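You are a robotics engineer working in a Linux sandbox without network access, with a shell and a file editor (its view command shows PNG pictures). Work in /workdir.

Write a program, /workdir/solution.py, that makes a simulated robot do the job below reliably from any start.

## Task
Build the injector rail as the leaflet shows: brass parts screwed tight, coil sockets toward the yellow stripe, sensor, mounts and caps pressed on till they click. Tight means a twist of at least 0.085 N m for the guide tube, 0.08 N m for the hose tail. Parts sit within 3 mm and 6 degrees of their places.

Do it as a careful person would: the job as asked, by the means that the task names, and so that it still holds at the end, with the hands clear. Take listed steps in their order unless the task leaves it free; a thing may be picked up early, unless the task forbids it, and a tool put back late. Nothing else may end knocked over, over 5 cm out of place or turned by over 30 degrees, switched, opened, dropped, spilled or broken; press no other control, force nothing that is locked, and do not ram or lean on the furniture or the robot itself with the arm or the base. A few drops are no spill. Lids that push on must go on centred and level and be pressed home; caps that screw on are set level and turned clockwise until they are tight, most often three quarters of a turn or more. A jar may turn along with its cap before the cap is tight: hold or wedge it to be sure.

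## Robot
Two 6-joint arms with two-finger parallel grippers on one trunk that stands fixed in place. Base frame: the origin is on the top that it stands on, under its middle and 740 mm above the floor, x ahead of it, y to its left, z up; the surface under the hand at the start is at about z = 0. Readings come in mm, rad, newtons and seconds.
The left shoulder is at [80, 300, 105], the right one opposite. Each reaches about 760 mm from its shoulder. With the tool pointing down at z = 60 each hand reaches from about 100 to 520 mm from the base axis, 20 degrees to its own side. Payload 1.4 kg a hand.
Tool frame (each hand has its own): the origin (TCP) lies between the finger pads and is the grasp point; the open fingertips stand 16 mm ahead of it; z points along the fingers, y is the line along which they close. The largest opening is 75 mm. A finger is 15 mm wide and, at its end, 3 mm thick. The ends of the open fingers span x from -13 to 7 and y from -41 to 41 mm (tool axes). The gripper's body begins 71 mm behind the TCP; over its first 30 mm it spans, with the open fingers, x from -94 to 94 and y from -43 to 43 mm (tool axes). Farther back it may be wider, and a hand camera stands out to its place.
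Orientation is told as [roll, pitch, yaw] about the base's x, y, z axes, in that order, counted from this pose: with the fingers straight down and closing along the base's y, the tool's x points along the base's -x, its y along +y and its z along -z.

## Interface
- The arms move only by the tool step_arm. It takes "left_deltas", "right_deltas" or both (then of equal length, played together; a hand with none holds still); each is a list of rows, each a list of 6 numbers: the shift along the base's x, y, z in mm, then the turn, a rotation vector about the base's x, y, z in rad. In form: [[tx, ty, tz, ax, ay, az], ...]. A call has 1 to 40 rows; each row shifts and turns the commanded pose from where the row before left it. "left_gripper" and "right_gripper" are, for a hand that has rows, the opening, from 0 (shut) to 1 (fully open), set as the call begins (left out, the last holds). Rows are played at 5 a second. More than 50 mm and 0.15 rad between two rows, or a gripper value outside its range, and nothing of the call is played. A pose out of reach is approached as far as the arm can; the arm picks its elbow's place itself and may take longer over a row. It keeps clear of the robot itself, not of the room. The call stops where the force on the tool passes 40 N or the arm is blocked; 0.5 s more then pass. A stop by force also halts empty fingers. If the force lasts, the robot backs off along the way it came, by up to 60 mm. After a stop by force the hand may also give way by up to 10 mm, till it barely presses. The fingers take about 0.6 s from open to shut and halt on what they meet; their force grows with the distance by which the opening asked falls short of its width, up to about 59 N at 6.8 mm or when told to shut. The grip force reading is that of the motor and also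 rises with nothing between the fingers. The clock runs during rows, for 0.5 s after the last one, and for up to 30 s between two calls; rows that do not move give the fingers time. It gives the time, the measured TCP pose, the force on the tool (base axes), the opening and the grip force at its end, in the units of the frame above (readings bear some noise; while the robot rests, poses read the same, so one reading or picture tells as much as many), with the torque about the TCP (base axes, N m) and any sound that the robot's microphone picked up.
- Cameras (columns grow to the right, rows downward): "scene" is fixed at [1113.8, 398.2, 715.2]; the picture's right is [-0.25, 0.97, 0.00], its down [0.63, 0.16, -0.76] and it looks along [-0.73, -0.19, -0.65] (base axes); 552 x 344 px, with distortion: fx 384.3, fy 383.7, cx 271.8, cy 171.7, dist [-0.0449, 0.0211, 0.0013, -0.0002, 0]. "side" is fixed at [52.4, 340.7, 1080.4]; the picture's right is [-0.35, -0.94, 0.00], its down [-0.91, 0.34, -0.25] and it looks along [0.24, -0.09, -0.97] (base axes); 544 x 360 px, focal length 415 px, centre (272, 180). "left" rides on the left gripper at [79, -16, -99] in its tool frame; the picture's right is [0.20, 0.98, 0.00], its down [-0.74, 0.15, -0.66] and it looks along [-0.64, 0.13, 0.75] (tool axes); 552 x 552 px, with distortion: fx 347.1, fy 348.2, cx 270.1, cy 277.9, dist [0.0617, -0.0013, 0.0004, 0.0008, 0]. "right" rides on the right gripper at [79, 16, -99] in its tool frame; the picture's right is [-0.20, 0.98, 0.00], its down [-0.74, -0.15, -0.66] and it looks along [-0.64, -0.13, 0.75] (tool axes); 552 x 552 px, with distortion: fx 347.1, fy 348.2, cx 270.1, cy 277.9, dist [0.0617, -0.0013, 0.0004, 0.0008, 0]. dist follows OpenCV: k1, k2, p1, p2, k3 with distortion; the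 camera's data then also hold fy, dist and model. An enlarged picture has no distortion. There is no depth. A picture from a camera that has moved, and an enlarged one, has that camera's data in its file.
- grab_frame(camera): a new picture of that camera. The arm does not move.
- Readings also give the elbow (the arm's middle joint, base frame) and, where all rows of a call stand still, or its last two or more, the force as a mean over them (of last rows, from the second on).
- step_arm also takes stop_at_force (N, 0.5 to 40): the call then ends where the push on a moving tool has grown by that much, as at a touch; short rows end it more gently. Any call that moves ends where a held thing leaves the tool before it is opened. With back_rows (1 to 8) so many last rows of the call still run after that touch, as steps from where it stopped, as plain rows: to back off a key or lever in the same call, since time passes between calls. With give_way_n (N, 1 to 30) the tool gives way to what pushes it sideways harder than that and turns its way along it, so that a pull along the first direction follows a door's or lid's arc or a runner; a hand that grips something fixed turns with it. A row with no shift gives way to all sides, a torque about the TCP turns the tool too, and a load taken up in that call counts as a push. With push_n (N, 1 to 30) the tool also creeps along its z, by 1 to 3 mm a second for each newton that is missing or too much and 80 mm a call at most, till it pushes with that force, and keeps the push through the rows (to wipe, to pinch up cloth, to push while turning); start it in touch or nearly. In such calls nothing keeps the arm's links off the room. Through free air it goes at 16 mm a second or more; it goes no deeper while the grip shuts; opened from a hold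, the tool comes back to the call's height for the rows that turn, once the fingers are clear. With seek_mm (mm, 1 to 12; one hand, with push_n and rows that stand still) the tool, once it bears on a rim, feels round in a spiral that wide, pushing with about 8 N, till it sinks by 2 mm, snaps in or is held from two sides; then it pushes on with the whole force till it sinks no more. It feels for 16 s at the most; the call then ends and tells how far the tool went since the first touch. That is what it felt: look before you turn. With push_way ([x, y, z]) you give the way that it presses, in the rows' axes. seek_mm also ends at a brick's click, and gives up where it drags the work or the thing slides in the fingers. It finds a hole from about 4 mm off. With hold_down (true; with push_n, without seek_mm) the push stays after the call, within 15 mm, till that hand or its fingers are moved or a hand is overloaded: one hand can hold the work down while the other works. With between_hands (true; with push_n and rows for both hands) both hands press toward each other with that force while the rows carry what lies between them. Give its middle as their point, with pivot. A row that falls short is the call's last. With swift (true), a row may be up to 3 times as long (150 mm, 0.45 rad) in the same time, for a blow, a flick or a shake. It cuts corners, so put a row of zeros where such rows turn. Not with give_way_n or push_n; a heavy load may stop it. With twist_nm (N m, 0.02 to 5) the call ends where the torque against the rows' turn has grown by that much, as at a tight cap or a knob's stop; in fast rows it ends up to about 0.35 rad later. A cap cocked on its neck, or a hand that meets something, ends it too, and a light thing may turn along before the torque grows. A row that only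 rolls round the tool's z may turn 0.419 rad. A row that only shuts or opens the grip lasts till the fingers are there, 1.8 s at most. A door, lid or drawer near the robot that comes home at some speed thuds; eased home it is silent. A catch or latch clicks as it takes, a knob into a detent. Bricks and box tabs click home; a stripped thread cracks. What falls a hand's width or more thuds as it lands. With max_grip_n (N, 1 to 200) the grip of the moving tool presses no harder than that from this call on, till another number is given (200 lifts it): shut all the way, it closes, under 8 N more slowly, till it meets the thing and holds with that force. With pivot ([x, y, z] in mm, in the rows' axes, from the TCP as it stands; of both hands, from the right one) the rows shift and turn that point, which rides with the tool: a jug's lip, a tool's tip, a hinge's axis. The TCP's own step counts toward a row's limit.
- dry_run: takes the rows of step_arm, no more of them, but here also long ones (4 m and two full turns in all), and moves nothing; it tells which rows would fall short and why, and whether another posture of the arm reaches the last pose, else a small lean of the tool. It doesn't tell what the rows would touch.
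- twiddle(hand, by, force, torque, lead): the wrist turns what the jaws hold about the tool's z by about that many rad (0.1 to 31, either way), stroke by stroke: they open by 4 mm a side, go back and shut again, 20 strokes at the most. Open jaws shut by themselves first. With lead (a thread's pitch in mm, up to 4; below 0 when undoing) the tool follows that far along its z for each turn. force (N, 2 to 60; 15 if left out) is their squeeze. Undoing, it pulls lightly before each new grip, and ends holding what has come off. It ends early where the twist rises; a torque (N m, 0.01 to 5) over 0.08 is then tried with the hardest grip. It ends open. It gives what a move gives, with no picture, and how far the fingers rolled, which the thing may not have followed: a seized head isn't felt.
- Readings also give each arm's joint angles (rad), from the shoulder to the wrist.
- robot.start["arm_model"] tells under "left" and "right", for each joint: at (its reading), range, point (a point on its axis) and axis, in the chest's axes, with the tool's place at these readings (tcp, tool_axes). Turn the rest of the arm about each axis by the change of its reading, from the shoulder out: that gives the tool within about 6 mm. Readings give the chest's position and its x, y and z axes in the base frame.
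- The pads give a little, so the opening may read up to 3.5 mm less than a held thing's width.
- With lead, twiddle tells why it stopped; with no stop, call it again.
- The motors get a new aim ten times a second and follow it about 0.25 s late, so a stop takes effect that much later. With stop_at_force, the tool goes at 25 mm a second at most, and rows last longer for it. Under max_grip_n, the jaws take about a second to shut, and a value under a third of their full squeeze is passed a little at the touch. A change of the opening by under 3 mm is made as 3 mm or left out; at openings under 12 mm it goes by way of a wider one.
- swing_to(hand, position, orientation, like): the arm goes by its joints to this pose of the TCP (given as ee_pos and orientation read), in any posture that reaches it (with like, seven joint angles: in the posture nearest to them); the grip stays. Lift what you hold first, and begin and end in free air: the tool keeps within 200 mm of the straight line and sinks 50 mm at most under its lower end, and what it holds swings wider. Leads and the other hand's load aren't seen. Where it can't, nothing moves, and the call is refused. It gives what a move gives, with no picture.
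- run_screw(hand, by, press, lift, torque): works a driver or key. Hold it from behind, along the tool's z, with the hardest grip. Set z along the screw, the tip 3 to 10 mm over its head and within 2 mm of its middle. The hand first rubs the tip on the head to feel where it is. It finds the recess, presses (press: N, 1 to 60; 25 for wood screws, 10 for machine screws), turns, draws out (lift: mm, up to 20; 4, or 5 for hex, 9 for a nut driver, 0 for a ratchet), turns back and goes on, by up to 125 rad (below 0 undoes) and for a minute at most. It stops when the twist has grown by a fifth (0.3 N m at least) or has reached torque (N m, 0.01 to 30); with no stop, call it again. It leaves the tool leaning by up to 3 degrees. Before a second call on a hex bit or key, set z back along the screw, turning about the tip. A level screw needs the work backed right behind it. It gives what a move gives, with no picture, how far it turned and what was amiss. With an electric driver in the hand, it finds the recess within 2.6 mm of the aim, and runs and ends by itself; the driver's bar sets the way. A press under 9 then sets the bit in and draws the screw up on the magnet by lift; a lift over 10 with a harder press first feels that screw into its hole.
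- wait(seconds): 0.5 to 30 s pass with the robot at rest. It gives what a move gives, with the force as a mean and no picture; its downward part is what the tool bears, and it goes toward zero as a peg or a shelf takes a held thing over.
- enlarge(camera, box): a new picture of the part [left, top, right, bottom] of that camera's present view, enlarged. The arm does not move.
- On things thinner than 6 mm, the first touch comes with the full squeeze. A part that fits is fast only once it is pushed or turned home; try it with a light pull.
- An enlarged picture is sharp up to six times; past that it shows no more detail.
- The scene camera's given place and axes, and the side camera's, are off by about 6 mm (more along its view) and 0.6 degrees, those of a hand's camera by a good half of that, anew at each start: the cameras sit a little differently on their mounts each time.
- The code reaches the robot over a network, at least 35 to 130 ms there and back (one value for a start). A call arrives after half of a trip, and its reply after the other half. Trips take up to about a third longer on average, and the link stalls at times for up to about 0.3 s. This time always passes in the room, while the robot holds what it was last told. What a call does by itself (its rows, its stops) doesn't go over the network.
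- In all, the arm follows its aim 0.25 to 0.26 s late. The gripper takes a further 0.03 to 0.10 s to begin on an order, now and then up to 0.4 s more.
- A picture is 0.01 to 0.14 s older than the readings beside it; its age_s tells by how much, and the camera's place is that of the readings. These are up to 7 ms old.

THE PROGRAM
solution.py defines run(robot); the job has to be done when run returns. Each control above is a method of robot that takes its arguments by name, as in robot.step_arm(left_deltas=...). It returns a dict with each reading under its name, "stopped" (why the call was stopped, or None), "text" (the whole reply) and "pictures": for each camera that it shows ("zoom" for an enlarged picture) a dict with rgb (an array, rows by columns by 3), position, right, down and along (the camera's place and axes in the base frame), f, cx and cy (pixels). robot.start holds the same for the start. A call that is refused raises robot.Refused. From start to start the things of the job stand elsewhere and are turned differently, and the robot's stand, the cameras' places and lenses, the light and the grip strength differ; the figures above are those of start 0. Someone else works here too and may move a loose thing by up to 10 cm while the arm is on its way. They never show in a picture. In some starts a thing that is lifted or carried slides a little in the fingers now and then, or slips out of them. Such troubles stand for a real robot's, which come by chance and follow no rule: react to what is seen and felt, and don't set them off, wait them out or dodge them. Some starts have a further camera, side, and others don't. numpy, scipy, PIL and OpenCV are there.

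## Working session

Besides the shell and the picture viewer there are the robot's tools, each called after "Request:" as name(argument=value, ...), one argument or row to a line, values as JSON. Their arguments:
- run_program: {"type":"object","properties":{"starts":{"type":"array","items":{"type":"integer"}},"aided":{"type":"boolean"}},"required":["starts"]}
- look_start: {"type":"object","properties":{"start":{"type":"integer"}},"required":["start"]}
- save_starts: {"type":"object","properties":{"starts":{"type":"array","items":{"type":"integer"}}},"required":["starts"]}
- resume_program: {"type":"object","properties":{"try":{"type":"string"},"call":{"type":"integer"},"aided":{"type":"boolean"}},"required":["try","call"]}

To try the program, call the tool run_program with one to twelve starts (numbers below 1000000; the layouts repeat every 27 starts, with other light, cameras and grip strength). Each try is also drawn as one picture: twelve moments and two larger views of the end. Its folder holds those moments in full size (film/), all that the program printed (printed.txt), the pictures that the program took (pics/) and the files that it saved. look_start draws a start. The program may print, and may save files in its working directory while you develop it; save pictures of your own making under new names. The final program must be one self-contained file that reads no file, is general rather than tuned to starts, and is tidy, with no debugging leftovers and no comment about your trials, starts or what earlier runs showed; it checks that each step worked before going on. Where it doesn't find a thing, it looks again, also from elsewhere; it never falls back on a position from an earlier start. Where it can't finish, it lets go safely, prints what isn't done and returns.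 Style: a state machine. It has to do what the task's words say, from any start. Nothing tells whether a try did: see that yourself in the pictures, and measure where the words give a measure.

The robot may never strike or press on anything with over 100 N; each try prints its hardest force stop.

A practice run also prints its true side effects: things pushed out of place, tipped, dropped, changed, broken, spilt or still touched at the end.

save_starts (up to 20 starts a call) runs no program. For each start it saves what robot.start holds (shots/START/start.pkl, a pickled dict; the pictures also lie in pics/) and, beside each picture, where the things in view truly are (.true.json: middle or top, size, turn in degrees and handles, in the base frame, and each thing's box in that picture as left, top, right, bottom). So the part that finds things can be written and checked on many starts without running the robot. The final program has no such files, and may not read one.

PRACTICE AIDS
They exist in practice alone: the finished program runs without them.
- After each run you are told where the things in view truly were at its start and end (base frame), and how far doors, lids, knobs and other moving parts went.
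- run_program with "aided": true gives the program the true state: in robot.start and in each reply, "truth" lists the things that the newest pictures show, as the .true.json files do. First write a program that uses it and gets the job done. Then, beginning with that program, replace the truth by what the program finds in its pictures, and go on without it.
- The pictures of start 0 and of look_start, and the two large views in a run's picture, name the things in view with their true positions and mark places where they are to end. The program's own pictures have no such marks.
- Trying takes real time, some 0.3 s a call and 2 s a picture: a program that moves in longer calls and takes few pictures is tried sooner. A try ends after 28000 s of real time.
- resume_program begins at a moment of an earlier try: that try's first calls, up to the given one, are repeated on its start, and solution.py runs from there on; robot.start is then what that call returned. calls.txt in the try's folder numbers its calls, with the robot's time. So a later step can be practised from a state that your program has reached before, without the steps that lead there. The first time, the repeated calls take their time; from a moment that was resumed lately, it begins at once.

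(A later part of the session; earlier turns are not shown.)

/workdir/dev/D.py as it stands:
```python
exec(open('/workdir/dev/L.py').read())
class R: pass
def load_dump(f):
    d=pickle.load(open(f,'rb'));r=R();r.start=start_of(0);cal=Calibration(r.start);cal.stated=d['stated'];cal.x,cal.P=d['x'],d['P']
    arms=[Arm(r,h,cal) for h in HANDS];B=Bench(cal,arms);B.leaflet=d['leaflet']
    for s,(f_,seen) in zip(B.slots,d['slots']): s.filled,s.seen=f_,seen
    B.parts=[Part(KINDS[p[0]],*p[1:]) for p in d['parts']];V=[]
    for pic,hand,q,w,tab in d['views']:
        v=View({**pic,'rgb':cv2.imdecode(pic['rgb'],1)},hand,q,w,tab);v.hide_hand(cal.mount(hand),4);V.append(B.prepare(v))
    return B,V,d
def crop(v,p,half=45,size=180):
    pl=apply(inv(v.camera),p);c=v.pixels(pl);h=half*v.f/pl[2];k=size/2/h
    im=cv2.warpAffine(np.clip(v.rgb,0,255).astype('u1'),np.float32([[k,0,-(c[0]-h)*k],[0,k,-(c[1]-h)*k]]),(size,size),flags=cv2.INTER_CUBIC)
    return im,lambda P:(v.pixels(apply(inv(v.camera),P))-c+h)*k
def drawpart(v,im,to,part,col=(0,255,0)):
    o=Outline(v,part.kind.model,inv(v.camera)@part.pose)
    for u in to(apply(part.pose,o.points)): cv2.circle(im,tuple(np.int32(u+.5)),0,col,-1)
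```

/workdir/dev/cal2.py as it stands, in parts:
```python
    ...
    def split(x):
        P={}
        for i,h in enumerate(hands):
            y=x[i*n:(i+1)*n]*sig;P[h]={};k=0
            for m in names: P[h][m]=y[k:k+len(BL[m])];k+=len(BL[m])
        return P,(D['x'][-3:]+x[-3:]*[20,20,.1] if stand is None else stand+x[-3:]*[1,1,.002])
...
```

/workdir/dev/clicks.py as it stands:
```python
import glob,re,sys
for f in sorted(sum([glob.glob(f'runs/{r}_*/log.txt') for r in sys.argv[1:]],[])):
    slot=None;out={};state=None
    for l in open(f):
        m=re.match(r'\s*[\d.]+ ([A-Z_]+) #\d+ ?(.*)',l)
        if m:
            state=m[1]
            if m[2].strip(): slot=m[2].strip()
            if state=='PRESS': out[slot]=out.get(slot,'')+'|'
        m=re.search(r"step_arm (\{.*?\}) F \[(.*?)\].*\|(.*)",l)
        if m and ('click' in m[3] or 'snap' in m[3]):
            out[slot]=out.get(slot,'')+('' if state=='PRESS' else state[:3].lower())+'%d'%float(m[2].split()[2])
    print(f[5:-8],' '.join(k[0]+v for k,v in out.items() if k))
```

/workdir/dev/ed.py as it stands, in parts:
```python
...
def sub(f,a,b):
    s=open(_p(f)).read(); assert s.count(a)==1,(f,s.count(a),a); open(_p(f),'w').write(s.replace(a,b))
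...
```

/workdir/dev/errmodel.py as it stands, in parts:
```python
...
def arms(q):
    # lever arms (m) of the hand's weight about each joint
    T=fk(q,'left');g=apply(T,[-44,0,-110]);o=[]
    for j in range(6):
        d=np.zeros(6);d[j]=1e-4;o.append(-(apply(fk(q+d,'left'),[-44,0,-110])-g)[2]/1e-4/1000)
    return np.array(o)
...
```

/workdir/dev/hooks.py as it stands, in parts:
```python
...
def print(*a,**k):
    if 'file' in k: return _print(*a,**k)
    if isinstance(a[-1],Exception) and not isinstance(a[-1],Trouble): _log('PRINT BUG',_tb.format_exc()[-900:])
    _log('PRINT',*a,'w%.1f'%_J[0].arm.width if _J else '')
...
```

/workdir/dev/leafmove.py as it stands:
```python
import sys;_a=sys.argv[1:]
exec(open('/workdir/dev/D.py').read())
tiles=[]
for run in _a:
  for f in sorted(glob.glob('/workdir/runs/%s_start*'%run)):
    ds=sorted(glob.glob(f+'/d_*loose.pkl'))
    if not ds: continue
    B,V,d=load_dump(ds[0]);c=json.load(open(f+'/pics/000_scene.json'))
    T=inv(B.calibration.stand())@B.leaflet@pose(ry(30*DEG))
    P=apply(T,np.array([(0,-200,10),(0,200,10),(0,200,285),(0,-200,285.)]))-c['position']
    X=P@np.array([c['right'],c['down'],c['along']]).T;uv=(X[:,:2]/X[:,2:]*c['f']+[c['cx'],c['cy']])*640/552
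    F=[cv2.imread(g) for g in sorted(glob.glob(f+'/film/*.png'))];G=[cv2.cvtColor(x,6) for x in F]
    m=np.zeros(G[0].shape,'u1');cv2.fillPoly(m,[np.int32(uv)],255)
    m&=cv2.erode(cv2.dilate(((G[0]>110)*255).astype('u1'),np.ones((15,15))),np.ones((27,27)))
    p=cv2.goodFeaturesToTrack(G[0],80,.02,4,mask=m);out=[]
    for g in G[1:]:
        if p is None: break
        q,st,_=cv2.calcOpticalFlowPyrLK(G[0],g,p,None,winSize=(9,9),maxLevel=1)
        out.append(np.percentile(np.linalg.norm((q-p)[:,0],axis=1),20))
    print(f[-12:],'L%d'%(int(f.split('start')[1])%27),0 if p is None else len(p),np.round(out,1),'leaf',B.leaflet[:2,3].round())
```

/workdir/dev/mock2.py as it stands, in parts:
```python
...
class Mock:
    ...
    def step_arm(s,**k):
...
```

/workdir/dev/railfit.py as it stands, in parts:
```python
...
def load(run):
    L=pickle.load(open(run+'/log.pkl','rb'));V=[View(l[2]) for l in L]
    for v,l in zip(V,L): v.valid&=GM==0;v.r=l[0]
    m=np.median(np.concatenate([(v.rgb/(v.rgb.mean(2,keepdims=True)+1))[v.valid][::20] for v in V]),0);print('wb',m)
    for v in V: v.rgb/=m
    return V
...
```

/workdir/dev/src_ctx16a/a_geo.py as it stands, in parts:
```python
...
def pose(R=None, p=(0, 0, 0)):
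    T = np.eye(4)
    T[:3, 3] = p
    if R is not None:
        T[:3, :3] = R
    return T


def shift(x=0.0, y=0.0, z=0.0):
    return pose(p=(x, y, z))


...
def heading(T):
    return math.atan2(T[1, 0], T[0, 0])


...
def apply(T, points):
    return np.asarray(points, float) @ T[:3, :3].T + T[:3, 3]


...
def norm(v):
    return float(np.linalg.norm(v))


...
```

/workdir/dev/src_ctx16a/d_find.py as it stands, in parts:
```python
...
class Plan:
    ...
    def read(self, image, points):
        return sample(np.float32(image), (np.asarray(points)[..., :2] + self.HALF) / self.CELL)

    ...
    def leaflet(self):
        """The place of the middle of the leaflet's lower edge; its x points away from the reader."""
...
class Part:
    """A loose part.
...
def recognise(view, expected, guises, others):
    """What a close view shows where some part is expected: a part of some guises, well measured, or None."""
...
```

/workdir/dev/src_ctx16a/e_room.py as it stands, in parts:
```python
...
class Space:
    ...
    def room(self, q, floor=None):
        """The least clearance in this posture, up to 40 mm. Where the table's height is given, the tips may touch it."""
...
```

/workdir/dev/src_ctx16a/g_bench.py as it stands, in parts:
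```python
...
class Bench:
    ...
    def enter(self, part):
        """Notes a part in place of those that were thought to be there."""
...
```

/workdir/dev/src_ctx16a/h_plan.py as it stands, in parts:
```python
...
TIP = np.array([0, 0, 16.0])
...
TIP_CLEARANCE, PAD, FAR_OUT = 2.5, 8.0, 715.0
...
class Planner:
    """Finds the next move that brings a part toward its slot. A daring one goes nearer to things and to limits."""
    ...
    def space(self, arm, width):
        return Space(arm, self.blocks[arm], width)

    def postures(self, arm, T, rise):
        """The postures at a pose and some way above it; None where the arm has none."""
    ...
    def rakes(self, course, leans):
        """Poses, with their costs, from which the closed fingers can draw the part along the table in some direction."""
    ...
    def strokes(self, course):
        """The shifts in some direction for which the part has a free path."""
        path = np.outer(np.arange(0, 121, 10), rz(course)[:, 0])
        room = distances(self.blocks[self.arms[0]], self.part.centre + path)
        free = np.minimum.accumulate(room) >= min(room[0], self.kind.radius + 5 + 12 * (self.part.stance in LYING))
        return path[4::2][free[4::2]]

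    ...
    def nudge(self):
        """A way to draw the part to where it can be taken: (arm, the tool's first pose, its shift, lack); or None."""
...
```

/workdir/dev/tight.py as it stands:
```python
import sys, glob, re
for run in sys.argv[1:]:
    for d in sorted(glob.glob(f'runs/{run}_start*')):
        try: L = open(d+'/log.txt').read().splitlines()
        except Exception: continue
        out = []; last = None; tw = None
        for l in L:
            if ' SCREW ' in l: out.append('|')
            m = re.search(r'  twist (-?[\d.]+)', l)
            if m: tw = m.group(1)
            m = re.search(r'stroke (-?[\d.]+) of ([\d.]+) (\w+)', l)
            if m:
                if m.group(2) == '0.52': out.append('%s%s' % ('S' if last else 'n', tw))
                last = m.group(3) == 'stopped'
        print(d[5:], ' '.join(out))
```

```bash
cd /workdir && cat > solution.py <<'E'
import numpy as np
np.set_printoptions(suppress=True)
def show(tag, r):
    print(tag, r['t'], r['left_ee_pos'], np.round(np.array(r['left_orientation'])*57.3,1), r['left_contact_force'], r['left_gripper_width'], (r.get('stopped') or '')[:18], (r.get('stopped') or '')[-60:])
def run(robot):
    show('start', robot.start)
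    show('touch', robot.step_arm(left_deltas=[[0,0,-1.5,0,0,0]]*5, stop_at_force=0.5))
    show('touch', robot.step_arm(left_deltas=[[0,0,-1.5,0,0,0]]*5, stop_at_force=0.5))
    show('push', robot.step_arm(left_deltas=[[0,0,0,0,0,0]]*7, push_n=3, push_way=[0,0,-1]))
    show('up', robot.step_arm(left_deltas=[[0,0,3.3,0,0,0]]*2))
    show('open', robot.step_arm(left_deltas=[[0,0,0,0,0,0]], left_gripper=24/75))
    show('rise', robot.step_arm(left_deltas=[[0,0,9,0,0,0]]*5))
    show('rise', robot.step_arm(left_deltas=[[0,0,9,0,0,0]]*2))
E
cat > dev/c355.py <<'E'
exec(open('/workdir/dev/D.py').read())
for f in ['046_start355/d_1640_loose.pkl']:
    B,V,d=load_dump('/workdir/runs/'+f)
    k,st,pl=d['extra'];p=Part(KINDS[k],st,pl);p=recognise(V[0],p,[(p.kind,'upright')],[]);B.enter(p)
    print(p.centre,heading(p.place)/DEG,'leaf',B.leaflet[:3,3],heading(B.leaflet)/DEG,'in leaf',apply(inv(B.leaflet),p.centre),'shoulder',B.arms[0].shoulder,norm((p.centre-B.arms[0].shoulder)[:2]))
    B2,V2,_=load_dump('/workdir/runs/046_start355/d_1640_update1.pkl')
    cv2.imwrite('/tmp/a.png',np.hstack([np.clip(v.rgb,0,255).astype('u1') for v in (V[0],V2[0])])[...,::-1])
for g in sorted(glob.glob('/workdir/runs/0[34]*_start*')):
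    if int(g.split('start')[-1])%27==4:
        F=sorted(glob.glob(g+'/d_*seated.pkl'))
        if F:
            d=pickle.load(open(F[-1],'rb'));L=d['leaflet'];print(g,L[:3,3],heading(L)/DEG,apply(inv(L),(310,289,0)))
E
python dev/c355.py; grep -h "plan coil upright \[3[01]\|nudge" runs/040_start139/log.txt runs/038_start112/log.txt | cut -c1-170
```

```text
[315.79 289.28   5.48] -54.59133071819583 leaf [223.7   11.34   0.  ] 4.000000000000002 in leaf [111.26 270.84   5.48] shoulder [-263.59 -119.63  104.93] 709.1503241768631
/workdir/runs/038_start112 [224.22   9.79   0.  ] 5.0 [109.79 270.67   0.  ]
/workdir/runs/040_start139 [226.19  13.43   0.  ] 4.0 [102.82 269.06   0.  ]
/workdir/runs/046_start355 [223.7   11.34   0.  ] 4.000000000000002 [105.46 270.96   0.  ]
1594.7   plan coil upright [315.7 290.8   8.8] score 0.81 None
1594.7   plan coil upright [315.7 290.8   8.8] score 0.81 None
1594.7   plan coil upright [315.7 290.8   8.8] score 0.81 None
1594.7   plan coil upright [315.7 290.8   8.8] score 0.81 None
1594.7   nudge left tip[ 0.   0.  26.9] ax[ 9.1  1.6 -3.7] way[-100.    0.    0.]
1695.4   nudge left tip[23.4 19.6 18.9] ax[ 6.3  4.4 -6.4] way[-91.9 -77.1   0. ]
1597.9   plan coil upright [316.7 290.8   9.2] score 0.76 None
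1597.9   plan coil upright [316.7 290.8   9.2] score 0.76 None
1597.9   plan coil upright [316.7 290.8   9.2] score 0.76 None
1597.9   plan coil upright [316.7 290.8   9.2] score 0.76 None
1597.9   nudge left tip[-10.    0.   26.9] ax[ 9.1  1.6 -3.7] way[-100.    0.    0.]
1631.7   plan coil upright [303.7 290.7  11.3] score 0.79 None
1631.7   plan coil upright [303.7 290.7  11.3] score 0.79 None
1631.7   plan coil upright [303.7 290.7  11.3] score 0.79 None
1631.7   plan coil upright [303.7 290.7  11.3] score 0.79 None
1631.7   nudge left tip[ 0.   0.  26.9] ax[ 9.2 -1.8 -3.6] way[-112.8  -41.     0. ]
1675.9   nudge left tip[31.4 26.4  3. ] ax[ 5.3  3.7 -7.7] way[-91.9 -77.1   0. ]
```

Request:
resume_program(
  try="039_start121",
  call=385,
)

```text
start 121: the program ran to its end; ended at 675 s after 7 calls; force stops 0; side effects: none; picture: runs/049_start121/film.png
truly, at the start (base frame, mm): plunger middle [418.0, 449.0, 13.0], turned -104.0 degrees; injector coil middle [277.0, 640.0, 14.0], turned 170.0 degrees; plunger middle [251.0, 347.0, 13.0], turned -55.0 degrees; injector coil middle [480.0, 572.0, 14.0], turned -140.0 degrees; plunger middle [406.0, 239.0, 13.0], turned 109.0 degrees; injector coil middle [113.0, 508.0, 14.0], turned -99.0 degrees; plunger middle [418.0, 348.0, 13.0], turned -16.0 degrees; injector coil middle [529.0, 489.0, 14.0], turned -53.0 degrees; guide tube middle [126.0, 587.0, 10.0], turned 114.0 degrees; coil cap middle [453.0, 471.0, 8.0], turned 104.0 degrees; guide tube middle [571.0, 800.0, 10.0], turned 32.0 degrees; coil cap middle [202.0, 56.0, 8.0], turned 41.0 degrees; guide tube middle [394.0, 704.0, 10.0], turned -119.0 degrees; coil cap middle [542.0, 431.0, 8.0], turned 77.0 degrees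; guide tube middle [221.0, 724.0, 10.0], turned 163.0 degrees; coil cap middle [469.0, 126.0, 8.0], turned -180.0 degrees
truly, at the end (base frame, mm): plunger middle [348.0, 366.0, 51.0], turned -160.0 degrees; injector coil middle [277.0, 640.0, 14.0], turned 170.0 degrees; injector coil middle [480.0, 572.0, 14.0], turned -140.0 degrees; injector coil middle [113.0, 508.0, 14.0], turned -99.0 degrees; injector coil middle [529.0, 489.0, 14.0], turned -53.0 degrees; guide tube middle [346.0, 408.0, 62.0], turned -77.0 degrees; coil cap middle [453.0, 471.0, 8.0], turned 104.0 degrees; guide tube middle [571.0, 800.0, 10.0], turned 32.0 degrees; coil cap middle [202.0, 56.0, 8.0], turned 41.0 degrees; guide tube middle [348.0, 366.0, 62.0], turned -138.0 degrees; coil cap middle [542.0, 431.0, 8.0], turned 77.0 degrees; guide tube middle [343.0, 450.0, 66.0], turned 103.0 degrees; coil cap middle [469.0, 126.0, 8.0], turned -180.0 degrees; hose tail middle [545.0, 31.0, 10.0], turned 11.0 degrees; temperature sensor middle [244.0, 271.0, 9.0], turned -1.0 degrees; rubber mount middle [488.0, 395.0, 10.0], turned -57.0 degrees
start 666.6 [347.8, 454.1, 78.2] [-1.7  4.4 60.4] [-3.8, -2.5, 9.5] 15.9  
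touch 667.5 [347.2, 452.4, 79.4] [-1.7  4.7 60.3] [0.7, 0.1, 1.9] 15.9 stopped in row 2 ( ose now lies on the row's line, as far along as the tool got
touch 668.5 [347.3, 452.3, 79.4] [-1.7  4.7 60.3] [0.3, 0.4, 0.4] 15.9 stopped in row 2 ( ose now lies on the row's line, as far along as the tool got
push 670.5 [347.6, 452.8, 78.9] [-1.8  4.5 60.3] [4.5, 2.1, 6.2] 15.9  
up 671.5 [347.5, 452.1, 79.3] [-1.8  4.6 60.3] [0.6, 0.0, 1.3] 15.9  
open 672.5 [347.3, 452.2, 79.1] [-1.8  4.7 60.3] [-0.7, -0.4, -0.2] 23.9  
rise 674.0 [348.8, 452.9, 119.9] [-1.7  4.8 60.3] [-2.5, -1.5, -2.4] 23.9  
rise 675.1 [348.5, 454.1, 139.5] [-1.9  4.5 60.3] [1.5, 1.1, 0.3] 23.9
```

View /tmp/a.png

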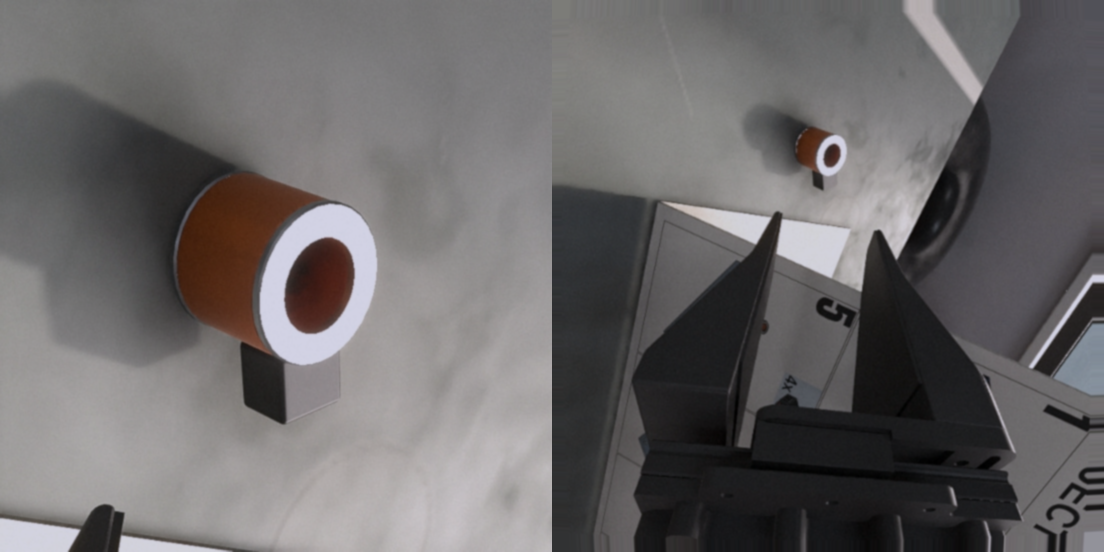

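```bash
cd /workdir && diff dev/src_ctx14/h_plan.py src/h_plan.py; grep -n "def draw_nearer" -A28 dev/src_ctx14/j_job.py
```

```text
3,4c3,6
< TIP_CORNERS = np.array([(x, y, 16.0) for x in (-4.8, 4.8) for y in (-1, 1)])
< TIP_CLEARANCE, PAD = 2.5, 8.0
---
> TIP = np.array([0, 0, 16.0])
> TIP_CORNERS = TIP + [(x, y, 0) for x in (-4.8, 4.8) for y in (-1, 1)]
> TIP_CLEARANCE, PAD, FAR_OUT = 2.5, 8.0, 715.0
> RAKE_TILTS = (-20, 0, 20, 40, 50, 55, 59, 62, 65, 68, 71)
49a52,63
> def stretched(arm, T, height):
>     """A pose with the tips at some height, or where that is out of reach, a flatter one that gets as near as it can."""
>     tip = apply(T, TIP)
>     out = (tip - arm.shoulder) * [1, 1, 0] / norm((tip - arm.shoulder)[:2])
>     for short, tilt in itertools.product(range(45), range(9)):
>         R = turn(np.cross(out, UP) * tilt * DEG) @ T[:3, :3]
>         flatter = pose(R, tip - out * short - R @ TIP)
>         if arm.solve(flatter, 0.02) is not None and clearance(flatter, 0) > tip[2] - height - 1:
>             return flatter
>     raise Trouble("a pose is out of reach")
> 
> 
188c202
<         handy = (-68 if self.kind is SENSOR else -8) < pick.tilt / DEG < 36
---
>         handy = self.kind is self.slot.kind and (-68 if self.kind is SENSOR else -8) < pick.tilt / DEG < 36
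277c291
<     def rakes(self, course):
---
>     def rakes(self, course, leans):
282,284c296,297
<         top, edge, front = points[:, 2].max(), (points @ back).max(), (points @ back).min()
<         for tilt, lean, yaw, spin in itertools.product((-20, 0, 20, 40, 50, 56, 60, 63, 68), (0, 20, -20, 38, -38),
<                                                        (0, 5, -5, 10), (90, -90)):
---
>         top, edge = points[:, 2].max(), (points @ back).max()
>         for tilt, lean, yaw, spin in itertools.product(RAKE_TILTS, leans, (0, 5, -5, 10), (90, -90)):
287,290c300,321
<             tips = [(more, back * (edge + 6 + depth * slope) + (top - depth) * UP)
<                     for more, depth in ((0, top - 3), (2, 8), (5, 3))]
<             for more, tip in tips + [(10, top * UP), (13, back * (front + 5) + top * UP)]:
<                 yield cost + more, pose(R, part.place[:3, 3] + tip - 16 * R[:, 2])
---
>             for more, depth in ((0, top - 3), (2, 8), (5, 3), (9, 0.5)):
>                 tip = part.place[:3, 3] + back * (edge + 6 + depth * slope) + (top - depth) * UP
>                 yield cost + more, pose(R, tip - R @ TIP)
> 
>     def rakes_of(self, arm):
>         """An arm's rakes as (cost, pose, course, lack). Near the end of its reach it has to draw straight in.
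> 
>         lack: by how much the pose falls short of the part. Only a look from there tells whether the arm is too short.
>         """
>         x, y, _ = arm.shoulder - self.part.centre
>         home = math.atan2(y, x)
>         if math.hypot(x, y) < FAR_OUT:
>             return [(*rake, course, np.zeros(3)) for course in np.arange(0, 360, 20) * DEG
>                     for rake in self.rakes(course, (0, 20, -20, 38, -38))]
>         rakes = [(2 * cost + 10 * abs(course - home), T, course) for course in home + np.arange(-14, 15, 7) * DEG
>                  for cost, T in self.rakes(course, (0, 12, -12)) if clearance(T, 0) > self.part.place[2, 3] + 2]
>         for lack in np.outer(np.arange(0, max(arm.leeway, 1), 3), -rz(home)[:, 0]):
>             within = [(cost, shift(*-lack) @ T, course, lack) for cost, T, course in rakes
>                       if self.postures(arm, shift(*-lack) @ T, RAKE_HOVER)]
>             if len(within) > 50:
>                 return within
>         return []
302c333
<         remote = min(abs(norm(moved.centre - arm.shoulder) - 350) for arm in self.arms) / 20
---
>         remote = min(abs(norm(moved.centre - arm.shoulder) - 350) for arm in self.arms) / 10
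306c337
<         """A way to draw the part to where it can be taken: the arm, the tool's first pose and its shift; or None."""
---
>         """A way to draw the part to where it can be taken: (arm, the tool's first pose, its shift, lack); or None."""
308,312c339,343
<         options = [(*rake, course) for course in np.arange(0, 360, 20) * DEG for rake in self.rakes(course)]
<         for (cost, T, course), arm in itertools.product(sorted(options, key=lambda option: option[0]), self.arms):
<             prices = []
<             for way in [np.zeros(3), *self.once(self.strokes, course)]:
<                 prices.append(self.price(arm, shift(*way) @ T, 0, RAKE_HOVER, floor))
---
>         options = [(*rake, arm) for arm in self.arms for rake in self.rakes_of(arm)]
>         for cost, T, course, lack, arm in sorted(options, key=lambda option: option[0]):
>             prices, strokes = [], self.once(self.strokes, course)
>             for way in [-lack, *(strokes if T[2, 2] < -0.5 else strokes[:1])]:
>                 prices.append(self.price(arm, shift(*way + lack) @ T, 0, RAKE_HOVER, floor))
315,317c346,348
<                 if way.any():
<                     total = cost + max(prices) + norm(way) / 15 + self.once(self.gain, way, key=tuple(way))
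<                     found.append((total, arm, T, way))
---
>                 if len(prices) > 1:
>                     total = cost + max(prices) + norm(lack) + norm(way) / 15 + self.once(self.gain, way, key=tuple(way))
>                     found.append((total, arm, T, way, lack))
324c355
<         others = sorted((other for other in self.bench.parts if other is not self.part),
---
>         others = sorted((other for other in self.bench.sighted() if other is not self.part),
326c357
<         for count, other in enumerate(others[:3], 1):
---
>         for count, other in enumerate(others[:4], 1):
329a361,365
> 
>     def move_aside(self):
>         """A move that leaves the part as it is on a free spot; or None."""
>         results = (result for result in self.stopovers() if result.stance == self.part.stance)
>         return next(filter(None, (self.best_move(self.part, result) for result in results)), None)
309:    def draw_nearer(self):
310-        self.spend(1)
311-        part, (arm, T, way), correction = self.part, self.nudge, np.zeros(3)
312-        self.bench.failed_poses.append(T)
313-        hover = shift(z=RAKE_HOVER) @ T
314-        for _ in range(5):
315-            arm.settle(shift(*correction) @ hover, 2.0, tries=3)
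316-            seen = displacement(self.eyes.zoom(arm, part.centre, 60), part)
317-            if seen is None or arm.solve(shift(*seen) @ T, -0.05) is None:
318-                return self.find
319-            if norm((arm.pose - hover)[:2, 3] - seen[:2]) < 2:
320-                break
321-            correction += 0.7 * (seen - correction)
322-        arm.push(2, rows=18)
323-        arm.play(between(arm.command, shift(*way @ arm.base[:3, :3]) @ arm.command, 4, 1))
324-        self.bench.enter(Part(part.kind, part.stance, shift(*way) @ part.place, 0.45, 900))
325-        self.bench.fallen.add(part.kind)
326-        self.mishaps.append(part.centre + way / 4)
327-        arm.rise(PICK_HOVER)
328-        return self.find
329-
330-    def approach(self):
331-        arm, grasp, part = self.move.arm, self.move.grasp, self.part
332-        if not arm.awake:
333-            self.wake(arm)
334-            part.setbacks = 0
335-            return self.find
336-        self.aimed, out = part.place @ grasp.tool, shift(z=PICK_HOVER)
337-        if not (self.permits(arm, self.aimed, out) and self.permits(arm, self.move.goal)):
```

```bash
cd /workdir && grep -H "nudge [lr]" runs/03[6-9]*/log.txt runs/04[016]*/log.txt | sed 's/runs.//;s/.log.txt//' | tr -s ' ' | awk '{print}' | cut -c1-130 | awk -F: '{c[$1]++; if (c[$1]<=4) print}'
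```

```text
036_start3: 80.6 nudge right tip[ 0. 0. 25.9] ax[ 3.9 -8.4 -3.7] way[-20. 34.6 0. ]
036_start3: 153.5 nudge left tip[ 0. 0. 25.9] ax[-1.6 -9.4 -3. ] way[91.9 77.1 0. ]
036_start3: 180.7 nudge left tip[ 0. 0. 15.] ax[-1.4 -8.2 -5.6] way[17.4 98.5 0. ]
036_start3: 187.1 nudge left tip[ 0. 0. 15.] ax[-4. -8. -4.4] way[94. 34.2 0. ]
036_start30: 80.4 nudge right tip[ 0. 0. 25.9] ax[ 4.4 -7.6 -4.7] way[-20. 34.6 0. ]
036_start30: 158.0 nudge left tip[ 0. 0. 25.9] ax[-1.6 -9.4 -3. ] way[91.9 77.1 0. ]
036_start30: 183.8 nudge left tip[ 0. 0. 15.] ax[-0.7 -7.6 -6.4] way[17.4 98.5 0. ]
036_start30: 190.6 nudge left tip[ 0. 0. 15.] ax[ 0.5 -8.5 -5.3] way[40. 69.3 0. ]
037_start3: 73.0 nudge right tip[ 0. 0. 25.9] ax[ 3.9 -8.4 -3.7] way[-20. 34.6 0. ]
037_start3: 136.5 nudge left tip[ 0. 0. 25.9] ax[-1.6 -9.4 -3. ] way[91.9 77.1 0. ]
037_start3: 183.5 nudge right tip[-0. 0. 25.9] ax[ 1.4 -9.3 -3.5] way[-20. 34.6 0. ]
037_start3: 221.4 nudge right tip[ 0. 0. 25.9] ax[ 6.2 -7. -3.5] way[-6.9 39.4 0. ]
037_start30: 85.9 nudge right tip[ 0. 0. 25.9] ax[ 3.9 -8.4 -3.7] way[-20. 34.6 0. ]
037_start30: 163.4 nudge left tip[ 0. 0. 25.9] ax[-1.6 -9.4 -3. ] way[91.9 77.1 0. ]
037_start30: 453.3 nudge right tip[ 0. 0. 25.9] ax[ 5.5 -7.8 -3. ] way[ 6.9 39.4 0. ]
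037_start30: 473.3 nudge right tip[-0.5 0.9 25.9] ax[ 1.4 -9.3 -3.5] way[-20. 34.6 0. ]
038_start111: 328.5 nudge left tip[ 0. 0. 25.9] ax[-1.6 -9.4 -3. ] way[91.9 77.1 0. ]
038_start111: 356.2 nudge right tip[ 0. 0. 25.9] ax[ 5.5 -7.8 -3. ] way[ 6.9 39.4 0. ]
038_start111: 397.0 nudge left tip[ 6.7 2.4 12. ] ax[-2.8 -8.7 -3.9] way[37.6 13.7 0. ]
038_start111: 424.6 nudge left tip[ 6.7 5.6 12. ] ax[-2.1 -9. -3.9] way[30.6 25.7 0. ]
038_start112:1597.9 nudge left tip[-10. 0. 26.9] ax[ 9.1 1.6 -3.7] way[-100. 0. 0.]
038_start112:1631.7 nudge left tip[ 0. 0. 26.9] ax[ 9.2 -1.8 -3.6] way[-112.8 -41. 0. ]
038_start112:1675.9 nudge left tip[31.4 26.4 3. ] ax[ 5.3 3.7 -7.7] way[-91.9 -77.1 0. ]
038_start114: 789.7 nudge left tip[33.7 12.3 3. ] ax[ 6. 2.2 -7.7] way[-112.8 -41. 0. ]
038_start115:1242.8 nudge left tip[ 7.9 6.7 18. ] ax[-5.9 -4.9 -6.4] way[46. 38.6 0. ]
038_start115:1295.4 nudge left tip[ 6.5 -36.8 3. ] ax[-2.3 -6.5 -7.2] way[-6.9 39.4 0. ]
038_start115:1354.6 nudge left tip[ 7.3 12.6 18. ] ax[-3.8 -6.6 -6.4] way[20. 34.6 0. ]
038_start115:1416.8 nudge left tip[ 0. 0. 18.] ax[-6.3 -2.4 -7.4] way[ 46. -38.6 0. ]
038_start116: 847.6 nudge left tip[-16.5 -28.5 16.7] ax[ 0. 0. -10.] way[20. 34.6 0. ]
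039_start121: 809.5 nudge left tip[35.2 12.8 21.8] ax[ 9. 2.4 -3.7] way[-112.8 -41. 0. ]
039_start131: 798.8 nudge left tip[33.6 28.2 16.8] ax[ 6.6 5.6 -5. ] way[-76.6 -64.3 0. ]
040_start136: 176.6 nudge left tip[-21.6 18.1 20.7] ax[ 0. 0. -10.] way[ 30.6 -25.7 0. ]
040_start136: 219.8 nudge left tip[ 5.9 33.6 21.8] ax[ 0.6 3.4 -9.4] way[ -6.9 -39.4 0. ]
040_start138: 278.6 nudge left tip[ 0.8 0.6 25.8] ax[-1.4 -9.2 -3.6] way[91.9 77.1 0. ]
040_start138: 312.7 nudge right tip[-0.2 1. 25.9] ax[ 5.6 -7.5 -3.5] way[-6.9 39.4 0. ]
040_start138: 312.7 nudge right tip[ 11.3 -19.6 12. ] ax[ 1.1 -8.8 -4.7] way[-20. 34.6 0. ]
040_start138: 312.7 nudge right tip[ 2.9 -16.2 22.9] ax[ 1.4 -8.2 -5.6] way[-10.4 59.1 0. ]
040_start139:1594.7 nudge left tip[ 0. 0. 26.9] ax[ 9.1 1.6 -3.7] way[-100. 0. 0.]
040_start139:1695.4 nudge left tip[23.4 19.6 18.9] ax[ 6.3 4.4 -6.4] way[-91.9 -77.1 0. ]
040_start140:1440.5 nudge left tip[21.8 18.3 23.9] ax[ 7.1 6. -3.7] way[-91.9 -77.1 0. ]
041_start142:1278.8 nudge right tip[ -5.2 -29.8 3. ] ax[-3.9 -2.6 -8.8] way[ 6.9 39.4 0. ]
041_start148: 832.5 nudge left tip[35.2 12.8 21.8] ax[ 9. 2.4 -3.7] way[-112.8 -41. 0. ]
041_start150: 645.9 nudge left tip[ -7.1 -40.4 3. ] ax[ 2.8 -3.8 -8.8] way[ 6.9 39.4 0. ]
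041_start150:1366.6 nudge right tip[-26.4 22.2 3. ] ax[-2.6 2.2 -9.4] way[ 30.6 -25.7 0. ]
041_start165: 257.2 nudge left tip[ 0. 0. 25.9] ax[-1.6 -9.4 -3. ] way[91.9 77.1 0. ]
041_start165: 277.8 nudge right tip[ 0. 0. 25.8] ax[ 2.2 -9.1 -3.6] way[-30.6 25.7 0. ]
041_start165: 362.3 nudge right tip[ 0.3 1.6 12. ] ax[ 4.9 -7.8 -3.9] way[ 6.9 39.4 0. ]
041_start165: 362.3 nudge right tip[ 4.7 -26.6 7. ] ax[ 1.3 -7.5 -6.4] way[-10.4 59.1 0. ]
041_start192: 153.7 nudge right tip[ 0. 0. 25.9] ax[ 3.9 -8.4 -3.7] way[-20. 34.6 0. ]
041_start192: 220.9 nudge right tip[ 0. 0. 25.9] ax[ 5.5 -7.8 -3. ] way[ 6.9 39.4 0. ]
041_start192: 253.7 nudge left tip[ 6.8 5.7 12. ] ax[-2.1 -9. -3.9] way[30.6 25.7 0. ]
041_start192: 253.7 nudge left tip[ 0. 0. 25.9] ax[-1.8 -8.8 -4.4] way[91.9 77.1 0. ]
046_start153:1600.9 nudge right tip[13.8 23.9 3. ] ax[-1.1 6.8 -7.2] way[ -60. -103.9 0. ] lack 0 r 572
046_start158: 435.5 nudge left tip[ 16.9 -29.2 16.8] ax[ 3.2 -5.6 -7.7] way[-30. 52. 0.] lack 0 r 435
046_start158: 912.9 nudge left tip[33.2 27.9 16.8] ax[ 6.6 5.5 -5.2] way[-91.9 -77.1 0. ] lack 0 r 678
046_start354: 260.7 nudge left tip[-2.5 8.1 22.9] ax[-5.1 -8. -3.3] way[21.6 33.7 0. ] lack 27 r 787
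046_start354: 285.7 nudge right tip[-0.7 1.4 25.4] ax[ 4.2 -8.4 -3.3] way[-18. 35.7 0. ] lack 15 r 775
046_start354: 336.1 nudge right tip[-2.4 -0.9 11.5] ax[ 4.9 -7.4 -4.6] way[-13.8 37.6 0. ] lack 21 r 756
046_start354: 336.1 nudge right tip[ 4.6 -17.6 14.5] ax[ 0. -8.3 -5.6] way[-15.1 58.1 0. ] lack 0 r 715
046_start358:1239.3 nudge left tip[ 4.3 -24.4 3. ] ax[-3.9 2.6 -8.8] way[-6.9 39.4 0. ] lack 0 r 291
046_start364: 787.6 nudge left tip[18.9 27.5 21.8] ax[ 6.5 5.7 -5. ] way[-68. -98.9 0. ] lack 0 r 717
046_start374: 825.5 nudge left tip[33.2 27.9 16.8] ax[ 6.6 5.5 -5.2] way[-91.9 -77.1 0. ] lack 0 r 678
046_start381: 291.9 nudge right tip[ 1.8 3.5 25.4] ax[ 5.5 -7.2 -4.1] way[-26.1 30.4 0. ] lack 15 r 774
046_start381: 339.9 nudge right tip[ 2.4 -4.5 11.5] ax[ 2.2 -8.6 -4.6] way[-18.6 35.4 0. ] lack 14 r 751
046_start381: 339.9 nudge right tip[ 8.2 -20.2 12. ] ax[ 3.1 -7.6 -5.7] way[-30.2 74.1 0. ] lack 0 r 716
046_start381: 381.8 nudge right tip[ 0.2 -6.1 11.5] ax[ 4.9 -7.4 -4.6] way[-13.5 37.7 0. ] lack 15 r 751
```

```bash
cd /workdir && python - <<'E'
exec(open('dev/ed.py').read())
sub('h_plan.py',"""        top, edge = points[:, 2].max(), (points @ back).max()
""","""        top, edge, front = points[:, 2].max(), (points @ back).max(), (points @ back).min()
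        on_top = [] if part.kind is PLUNGER else [(10, top * UP), (13, back * (front + 5) + top * UP)]
""")
sub('h_plan.py',"""            for more, depth in ((0, top - 3), (2, 8), (5, 3), (9, 0.5)):
                tip = part.place[:3, 3] + back * (edge + 6 + depth * slope) + (top - depth) * UP
                yield cost + more, pose(R, tip - R @ TIP)
""","""            behind = [(more, back * (edge + 6 + depth * slope) + (top - depth) * UP)
                      for more, depth in ((0, top - 3), (2, 8), (5, 3), (9, 0.5))]
            for more, tip in behind + on_top:
                yield cost + more, pose(R, part.place[:3, 3] + tip - R @ TIP)
""")
sub('h_plan.py',"""        if math.hypot(x, y) < FAR_OUT:
""","""        if math.hypot(x, y) < FAR_OUT + 40 * (self.kind is not PLUNGER):
""")
sub('h_plan.py',"(strokes if T[2, 2] < -0.5 else strokes[:1])","(strokes[:1] if self.kind is PLUNGER and T[2, 2] > -0.5 else strokes)")
E
cat src/*.py > solution.py
cat > dev/c355.py <<'E'
exec(open('/workdir/dev/D.py').read())
for a in sys.argv[1:]:
    r,t=a.split(':');f=sorted(glob.glob('/workdir/runs/%s_start%s/d_%04d_loose.pkl'%(*r.split('_'),int(t))))[0]
    B,V,d=load_dump(f)
    k,st,pl=d['extra'];p=Part(KINDS[k],st,pl);p=recognise(V[0],p,[(p.kind,st)],[]);B.enter(p)
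    P=Planner(B,B.arms,p,[s for s in B.slots if s.kind is p.kind][-1],True);t0=time.time();n=P.nudge()
    print(a,P.kind.name,p.centre.round(),n and ('r %.0f'%norm((p.centre-n[0].shoulder)[:2]),n[0].hand,apply(n[1],TIP)-p.place[:3,3],n[1][:3,2]*10,n[2].round(),round(norm(n[3]))),'%ds'%(time.time()-t0))
E
head -5 dev/L.py; (python dev/c355.py 046_355:1640 046_355:1677 046_364:787 &  python dev/c355.py 038_112:1597 040_139:1594 040_140:1440; wait)
```

```text
import glob,pickle,time,sys,json
for _f in sorted(glob.glob(__import__('os').environ.get('SRC','/workdir/src')+'/[a-x]_*.py')): exec(compile(open(_f).read(),_f,'exec'))
np.set_printoptions(precision=2,suppress=True,linewidth=170)
def start_of(s): return pickle.load(open(f'/workdir/shots/{s}/start.pkl','rb'))
def load_survey(s,run=None):
046_355:1640 coil [316. 289.   5.] None 4s
046_355:1677 coil [316. 288.   7.] None 4s
046_364:787 guide tube [257. 359.   8.] ('r 718', 'left', array([27.9 , 23.41, 21.79]), array([ 8.72,  2.85, -3.97]), array([-92., -77.,   0.]), 0) 5s
038_112:1597 coil [317. 291.   9.] ('r 711', 'left', array([ 0. ,  0. , 26.9]), array([ 9.31,  1.64, -3.26]), array([-120.,    0.,    0.]), 0) 5s
040_139:1594 coil [316. 291.   9.] ('r 710', 'left', array([ 0. ,  0. , 26.9]), array([ 9.13,  1.61, -3.75]), array([-120.,    0.,    0.]), 0) 5s
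040_140:1440 coil [238. 430.   6.] ('r 739', 'left', array([21.77, 18.27, 23.9 ]), array([ 7.1 ,  5.96, -3.75]), array([-92., -77.,   0.]), 0) 5s
```

```bash
cd /workdir && for s in 354 381 152 153 155 358 364; do echo == $s; grep "PRINT" runs/046_start$s/log.txt | tr -s ' ' | cut -c1-130; done; python dev/leafmove.py 046; python dev/clicks.py 046; python dev/tight.py 046 | tail -14
```

```text
== 354
 616.3 PRINT Trouble: the plunger is not held as it should be w0.0
== 381
== 152
 840.5 PRINT Trouble: the arm was stopped: stopped in row 12 (left hand): the held thing left the tool; the commanded pose is now 
1645.9 PRINT Trouble: something is in the way under the hand w59.9
== 153
== 155
 414.9 PRINT Trouble: the guide tube is not held as it should be w0.0
== 358
== 364
046_start152 L17 80 [0.2 0.1 0.2 0.2 0.1 0.1 0.2 0.2 0.1 0.2 0.1] leaf [241.  69.]
046_start153 L18 80 [0.1 0.1 0.1 0.1 0.1 0.1 0.1 0.1 0.1 0.1 0. ] leaf [243. -61.]
046_start154 L19 80 [0.1 0.1 0.1 0.1 0.1 0.1 0.1 0.1 0.1 0.2 0. ] leaf [244.  -3.]
046_start155 L20 80 [0.1 0.1 0.1 0.1 0.1 0.1 0.1 0.1 0.1 0.1 0. ] leaf [227.  96.]
046_start158 L23 80 [0.1 0.1 0.1 0.1 0.1 0.1 0.1 0.2 0.2 0.2 0.1] leaf [229.  -3.]
046_start354 L3 80 [0.2 0.2 0.2 0.2 0.2 0.2 0.2 0.2 0.2 0.2 0.1] leaf [245.   0.]
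046_start355 L4 80 [0.1 0.1 0.1 0.1 0.1 0.1 0.1 0.2 0.1 0.1 0. ] leaf [224.  11.]
046_start356 L5 9 [0.8 1.  0.6 0.9 0.9 1.1 1.1 1.1 1.  1.  0.1] leaf [258. -67.]
046_start358 L7 80 [0.3 0.2 0.2 0.2 0.2 0.2 0.2 0.2 0.2 0.2 0. ] leaf [242. -94.]
046_start364 L13 80 [0.2 0.2 0.1 0.1 0.1 0.1 0.2 0.1 0.2 0.1 0. ] leaf [251.  43.]
046_start374 L23 80 [0.1 0.1 0.1 0.1 0.1 0.1 0.1 0.1 0.1 0.1 0. ] leaf [228.  -5.]
046_start381 L3 80 [0.2 0.2 0.2 0.2 0.2 0.2 0.2 0.2 0.2 0.2 0. ] leaf [243.   0.]
046_start152 m|19 m|18 s|14 c|16 c|12 c|13 c|16
046_start153 m|18 m|17 s|18 c|17 c|12 c|17 c|16
046_start154 m|12 m|17 s|22 c|17 c|21 c|11 c|14
046_start155 m|17 m|11 s|19 c|16 c|14 c|11 c|20
046_start158 
046_start354 m|15 m|12 s|13 c|30 c||19 c||22 c||16
046_start355 m|17 mins1 s|16
046_start356 m|17 m|11 s|18 c|16 c|17 c|22 c|13
046_start358 m|16 m|15 s|22 c|15 c|19 c|16 c|19
046_start364 m|17 m|16 s|22 c|19 c|15 c|15 c|18
046_start374 m|12 m|23 s|23 c|18 c|20 c|23 c|13
046_start381 m|15 mins0 s|17 c||22 c||23 c||19 c||14
046_start152 | S0.18 | S0.28 | S0.33 | S0.28 | S0.22
046_start153 | S0.39 | S0.36 | S0.39 | S0.31 | S0.31
046_start154 | S0.30 | S0.34 | S0.49 | S0.30 | S0.27
046_start155 | S0.25 | S0.24 | S0.19 | S0.33 | S0.36
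046_start158 | S0.37 | S0.31 | S0.27
046_start354 | n0.19 S0.38 | S0.46 | n0.09 S0.34 | S0.37 | S0.24
046_start355 | S0.18 | S0.32 | S0.33 | S0.44 | S0.17
046_start356 | S0.31 | S0.35 | S0.23 | S0.27 | S0.22
046_start358 | S0.13 | S0.22 | S0.21 | S0.20 | S0.22
046_start364 | S0.37 | S0.26 | S0.33 | S0.35 | S0.26
046_start374 | S0.23 | S0.22 | S0.29 | S0.27 | S0.29
046_start381 | S0.27 | S0.26 | S0.25 | S0.31 | S0.12
```

```bash
cd /workdir && cat > dev/c355b.py <<'E'
exec(open('/workdir/dev/D.py').read())
for a in sys.argv[1:]:
    r,t=a.split(':');f=sorted(glob.glob('/workdir/runs/%s_start%s/d_%04d_loose.pkl'%(*r.split('_'),int(t))))[0]
    B,V,d=load_dump(f)
    k,st,pl=d['extra'];p=Part(KINDS[k],st,pl);p=recognise(V[0],p,[(p.kind,st)],[]);B.enter(p)
    P=Planner(B,B.arms,p,[s for s in B.slots if s.kind is p.kind][-1],True);arm=B.arms[0];sp=P.space(arm,0);floor=p.place[2,3]
    x,y,_=arm.shoulder-p.centre;home=math.atan2(y,x);print(a,'home',home/DEG,floor)
    for lack in (0,3,6,9,15,21,27):
      for c in range(170,251,10):
        L=[]
        for cost,T in P.rakes(c*DEG,(0,12,-12,20,-20,38,-38)):
            T=shift(*lack*rz(home)[:,0])@T;q=P.postures(arm,T,RAKE_HOVER)
            if q: L.append((min(sp.room(q[0],floor),sp.room(q[1])),cost,T))
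        ok=[l for l in L if l[0]>2]
        if L: print(lack,c,len(L),len(ok),'%.1f'%max(l[0] for l in L),ok and (apply(min(ok,key=lambda l:l[1])[2],TIP)-p.place[:3,3]).round(),len(P.strokes(c*DEG)))
E
python dev/c355b.py 046_355:1640 | head -70
```

```text
046_355:1640 home -144.7867698009483 -7.992050632032729
0 170 646 32 8.8 [ 0.  0. 27.] 0
0 180 953 33 8.4 [ 0.  0. 27.] 0
0 190 1099 32 8.8 [ 0.  0. 27.] 0
0 200 1186 42 8.8 [ 0.  0. 27.] 0
0 210 1239 36 6.5 [ 0.  0. 27.] 0
0 220 1221 11 4.8 [ 0.  0. 27.] 0
0 230 1156 0 1.5 [] 3
0 240 1045 0 2.0 [] 4
0 250 887 0 -3.3 [] 5
3 170 669 42 9.3 [-2. -2. 27.] 0
3 180 990 44 9.3 [-2. -2. 27.] 0
3 190 1157 41 8.7 [-2. -2. 27.] 0
3 200 1244 47 7.6 [-2. -2. 27.] 0
3 210 1292 40 7.0 [-2. -2. 27.] 0
3 220 1272 12 5.9 [-2. -2. 27.] 0
3 230 1198 0 1.3 [] 3
3 240 1104 0 1.4 [] 4
3 250 922 0 -1.2 [] 5
6 170 694 48 9.8 [-5. -3. 27.] 0
6 180 1029 51 9.8 [-5. -3. 27.] 0
6 190 1215 50 9.3 [-5. -3. 27.] 0
6 200 1293 58 8.1 [-5. -3. 27.] 0
6 210 1339 44 8.1 [-5. -3. 27.] 0
6 220 1328 13 6.5 [-5. -3. 27.] 0
6 230 1257 0 1.3 [] 3
6 240 1162 0 1.4 [] 4
6 250 964 0 1.0 [] 5
9 170 709 58 9.5 [-7. -5. 27.] 0
9 180 1064 60 9.3 [-7. -5. 27.] 0
9 190 1275 56 8.9 [-7. -5. 27.] 0
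9 200 1363 73 6.9 [-7. -5. 27.] 0
9 210 1389 61 6.6 [-7. -5. 27.] 0
9 220 1369 25 5.0 [-7. -5. 27.] 0
9 230 1318 0 1.8 [] 3
9 240 1219 0 1.4 [] 4
9 250 996 0 0.7 [] 5
15 170 749 74 9.8 [-12.  -9.  27.] 0
15 180 1121 85 9.0 [-12.  -9.  27.] 0
15 190 1389 85 7.4 [-12.  -9.  27.] 0
15 200 1515 98 7.2 [-12.  -9.  27.] 0
15 210 1553 80 6.2 [-12.  -9.  27.] 0
15 220 1537 30 4.7 [-12.  -9.  27.] 0
15 230 1460 4 4.5 [-19. -16.  27.] 3
15 240 1309 1 2.9 [-17. -17.  27.] 4
15 250 1057 0 1.9 [] 5
21 170 791 98 8.7 [  8. -17.  26.] 0
21 180 1185 120 8.4 [ 11. -12.  24.] 0
21 190 1482 111 8.4 [ 4. -8. 26.] 0
21 200 1645 118 7.9 [-17. -12.  27.] 0
21 210 1705 104 5.7 [-17. -12.  27.] 0
21 220 1697 50 5.6 [-17. -12.  27.] 0
21 230 1592 13 6.1 [-17. -12.  27.] 3
21 240 1406 4 3.2 [-22. -21.  27.] 4
21 250 1116 1 3.2 [-21. -22.  27.] 5
27 170 829 127 11.5 [ 10. -21.  24.] 0
27 180 1242 151 9.2 [  5. -16.  24.] 0
27 190 1566 148 9.3 [  6. -11.  24.] 0
27 200 1762 158 7.8 [ 4. -6. 24.] 0
27 210 1832 132 7.7 [ 1. -2. 24.] 0
27 220 1808 63 8.4 [-2.  1. 24.] 0
27 230 1691 16 8.9 [-22. -16.  27.] 3
27 240 1480 6 3.2 [-22. -16.  27.] 4
27 250 1171 3 3.2 [-22. -16.  27.] 5
```

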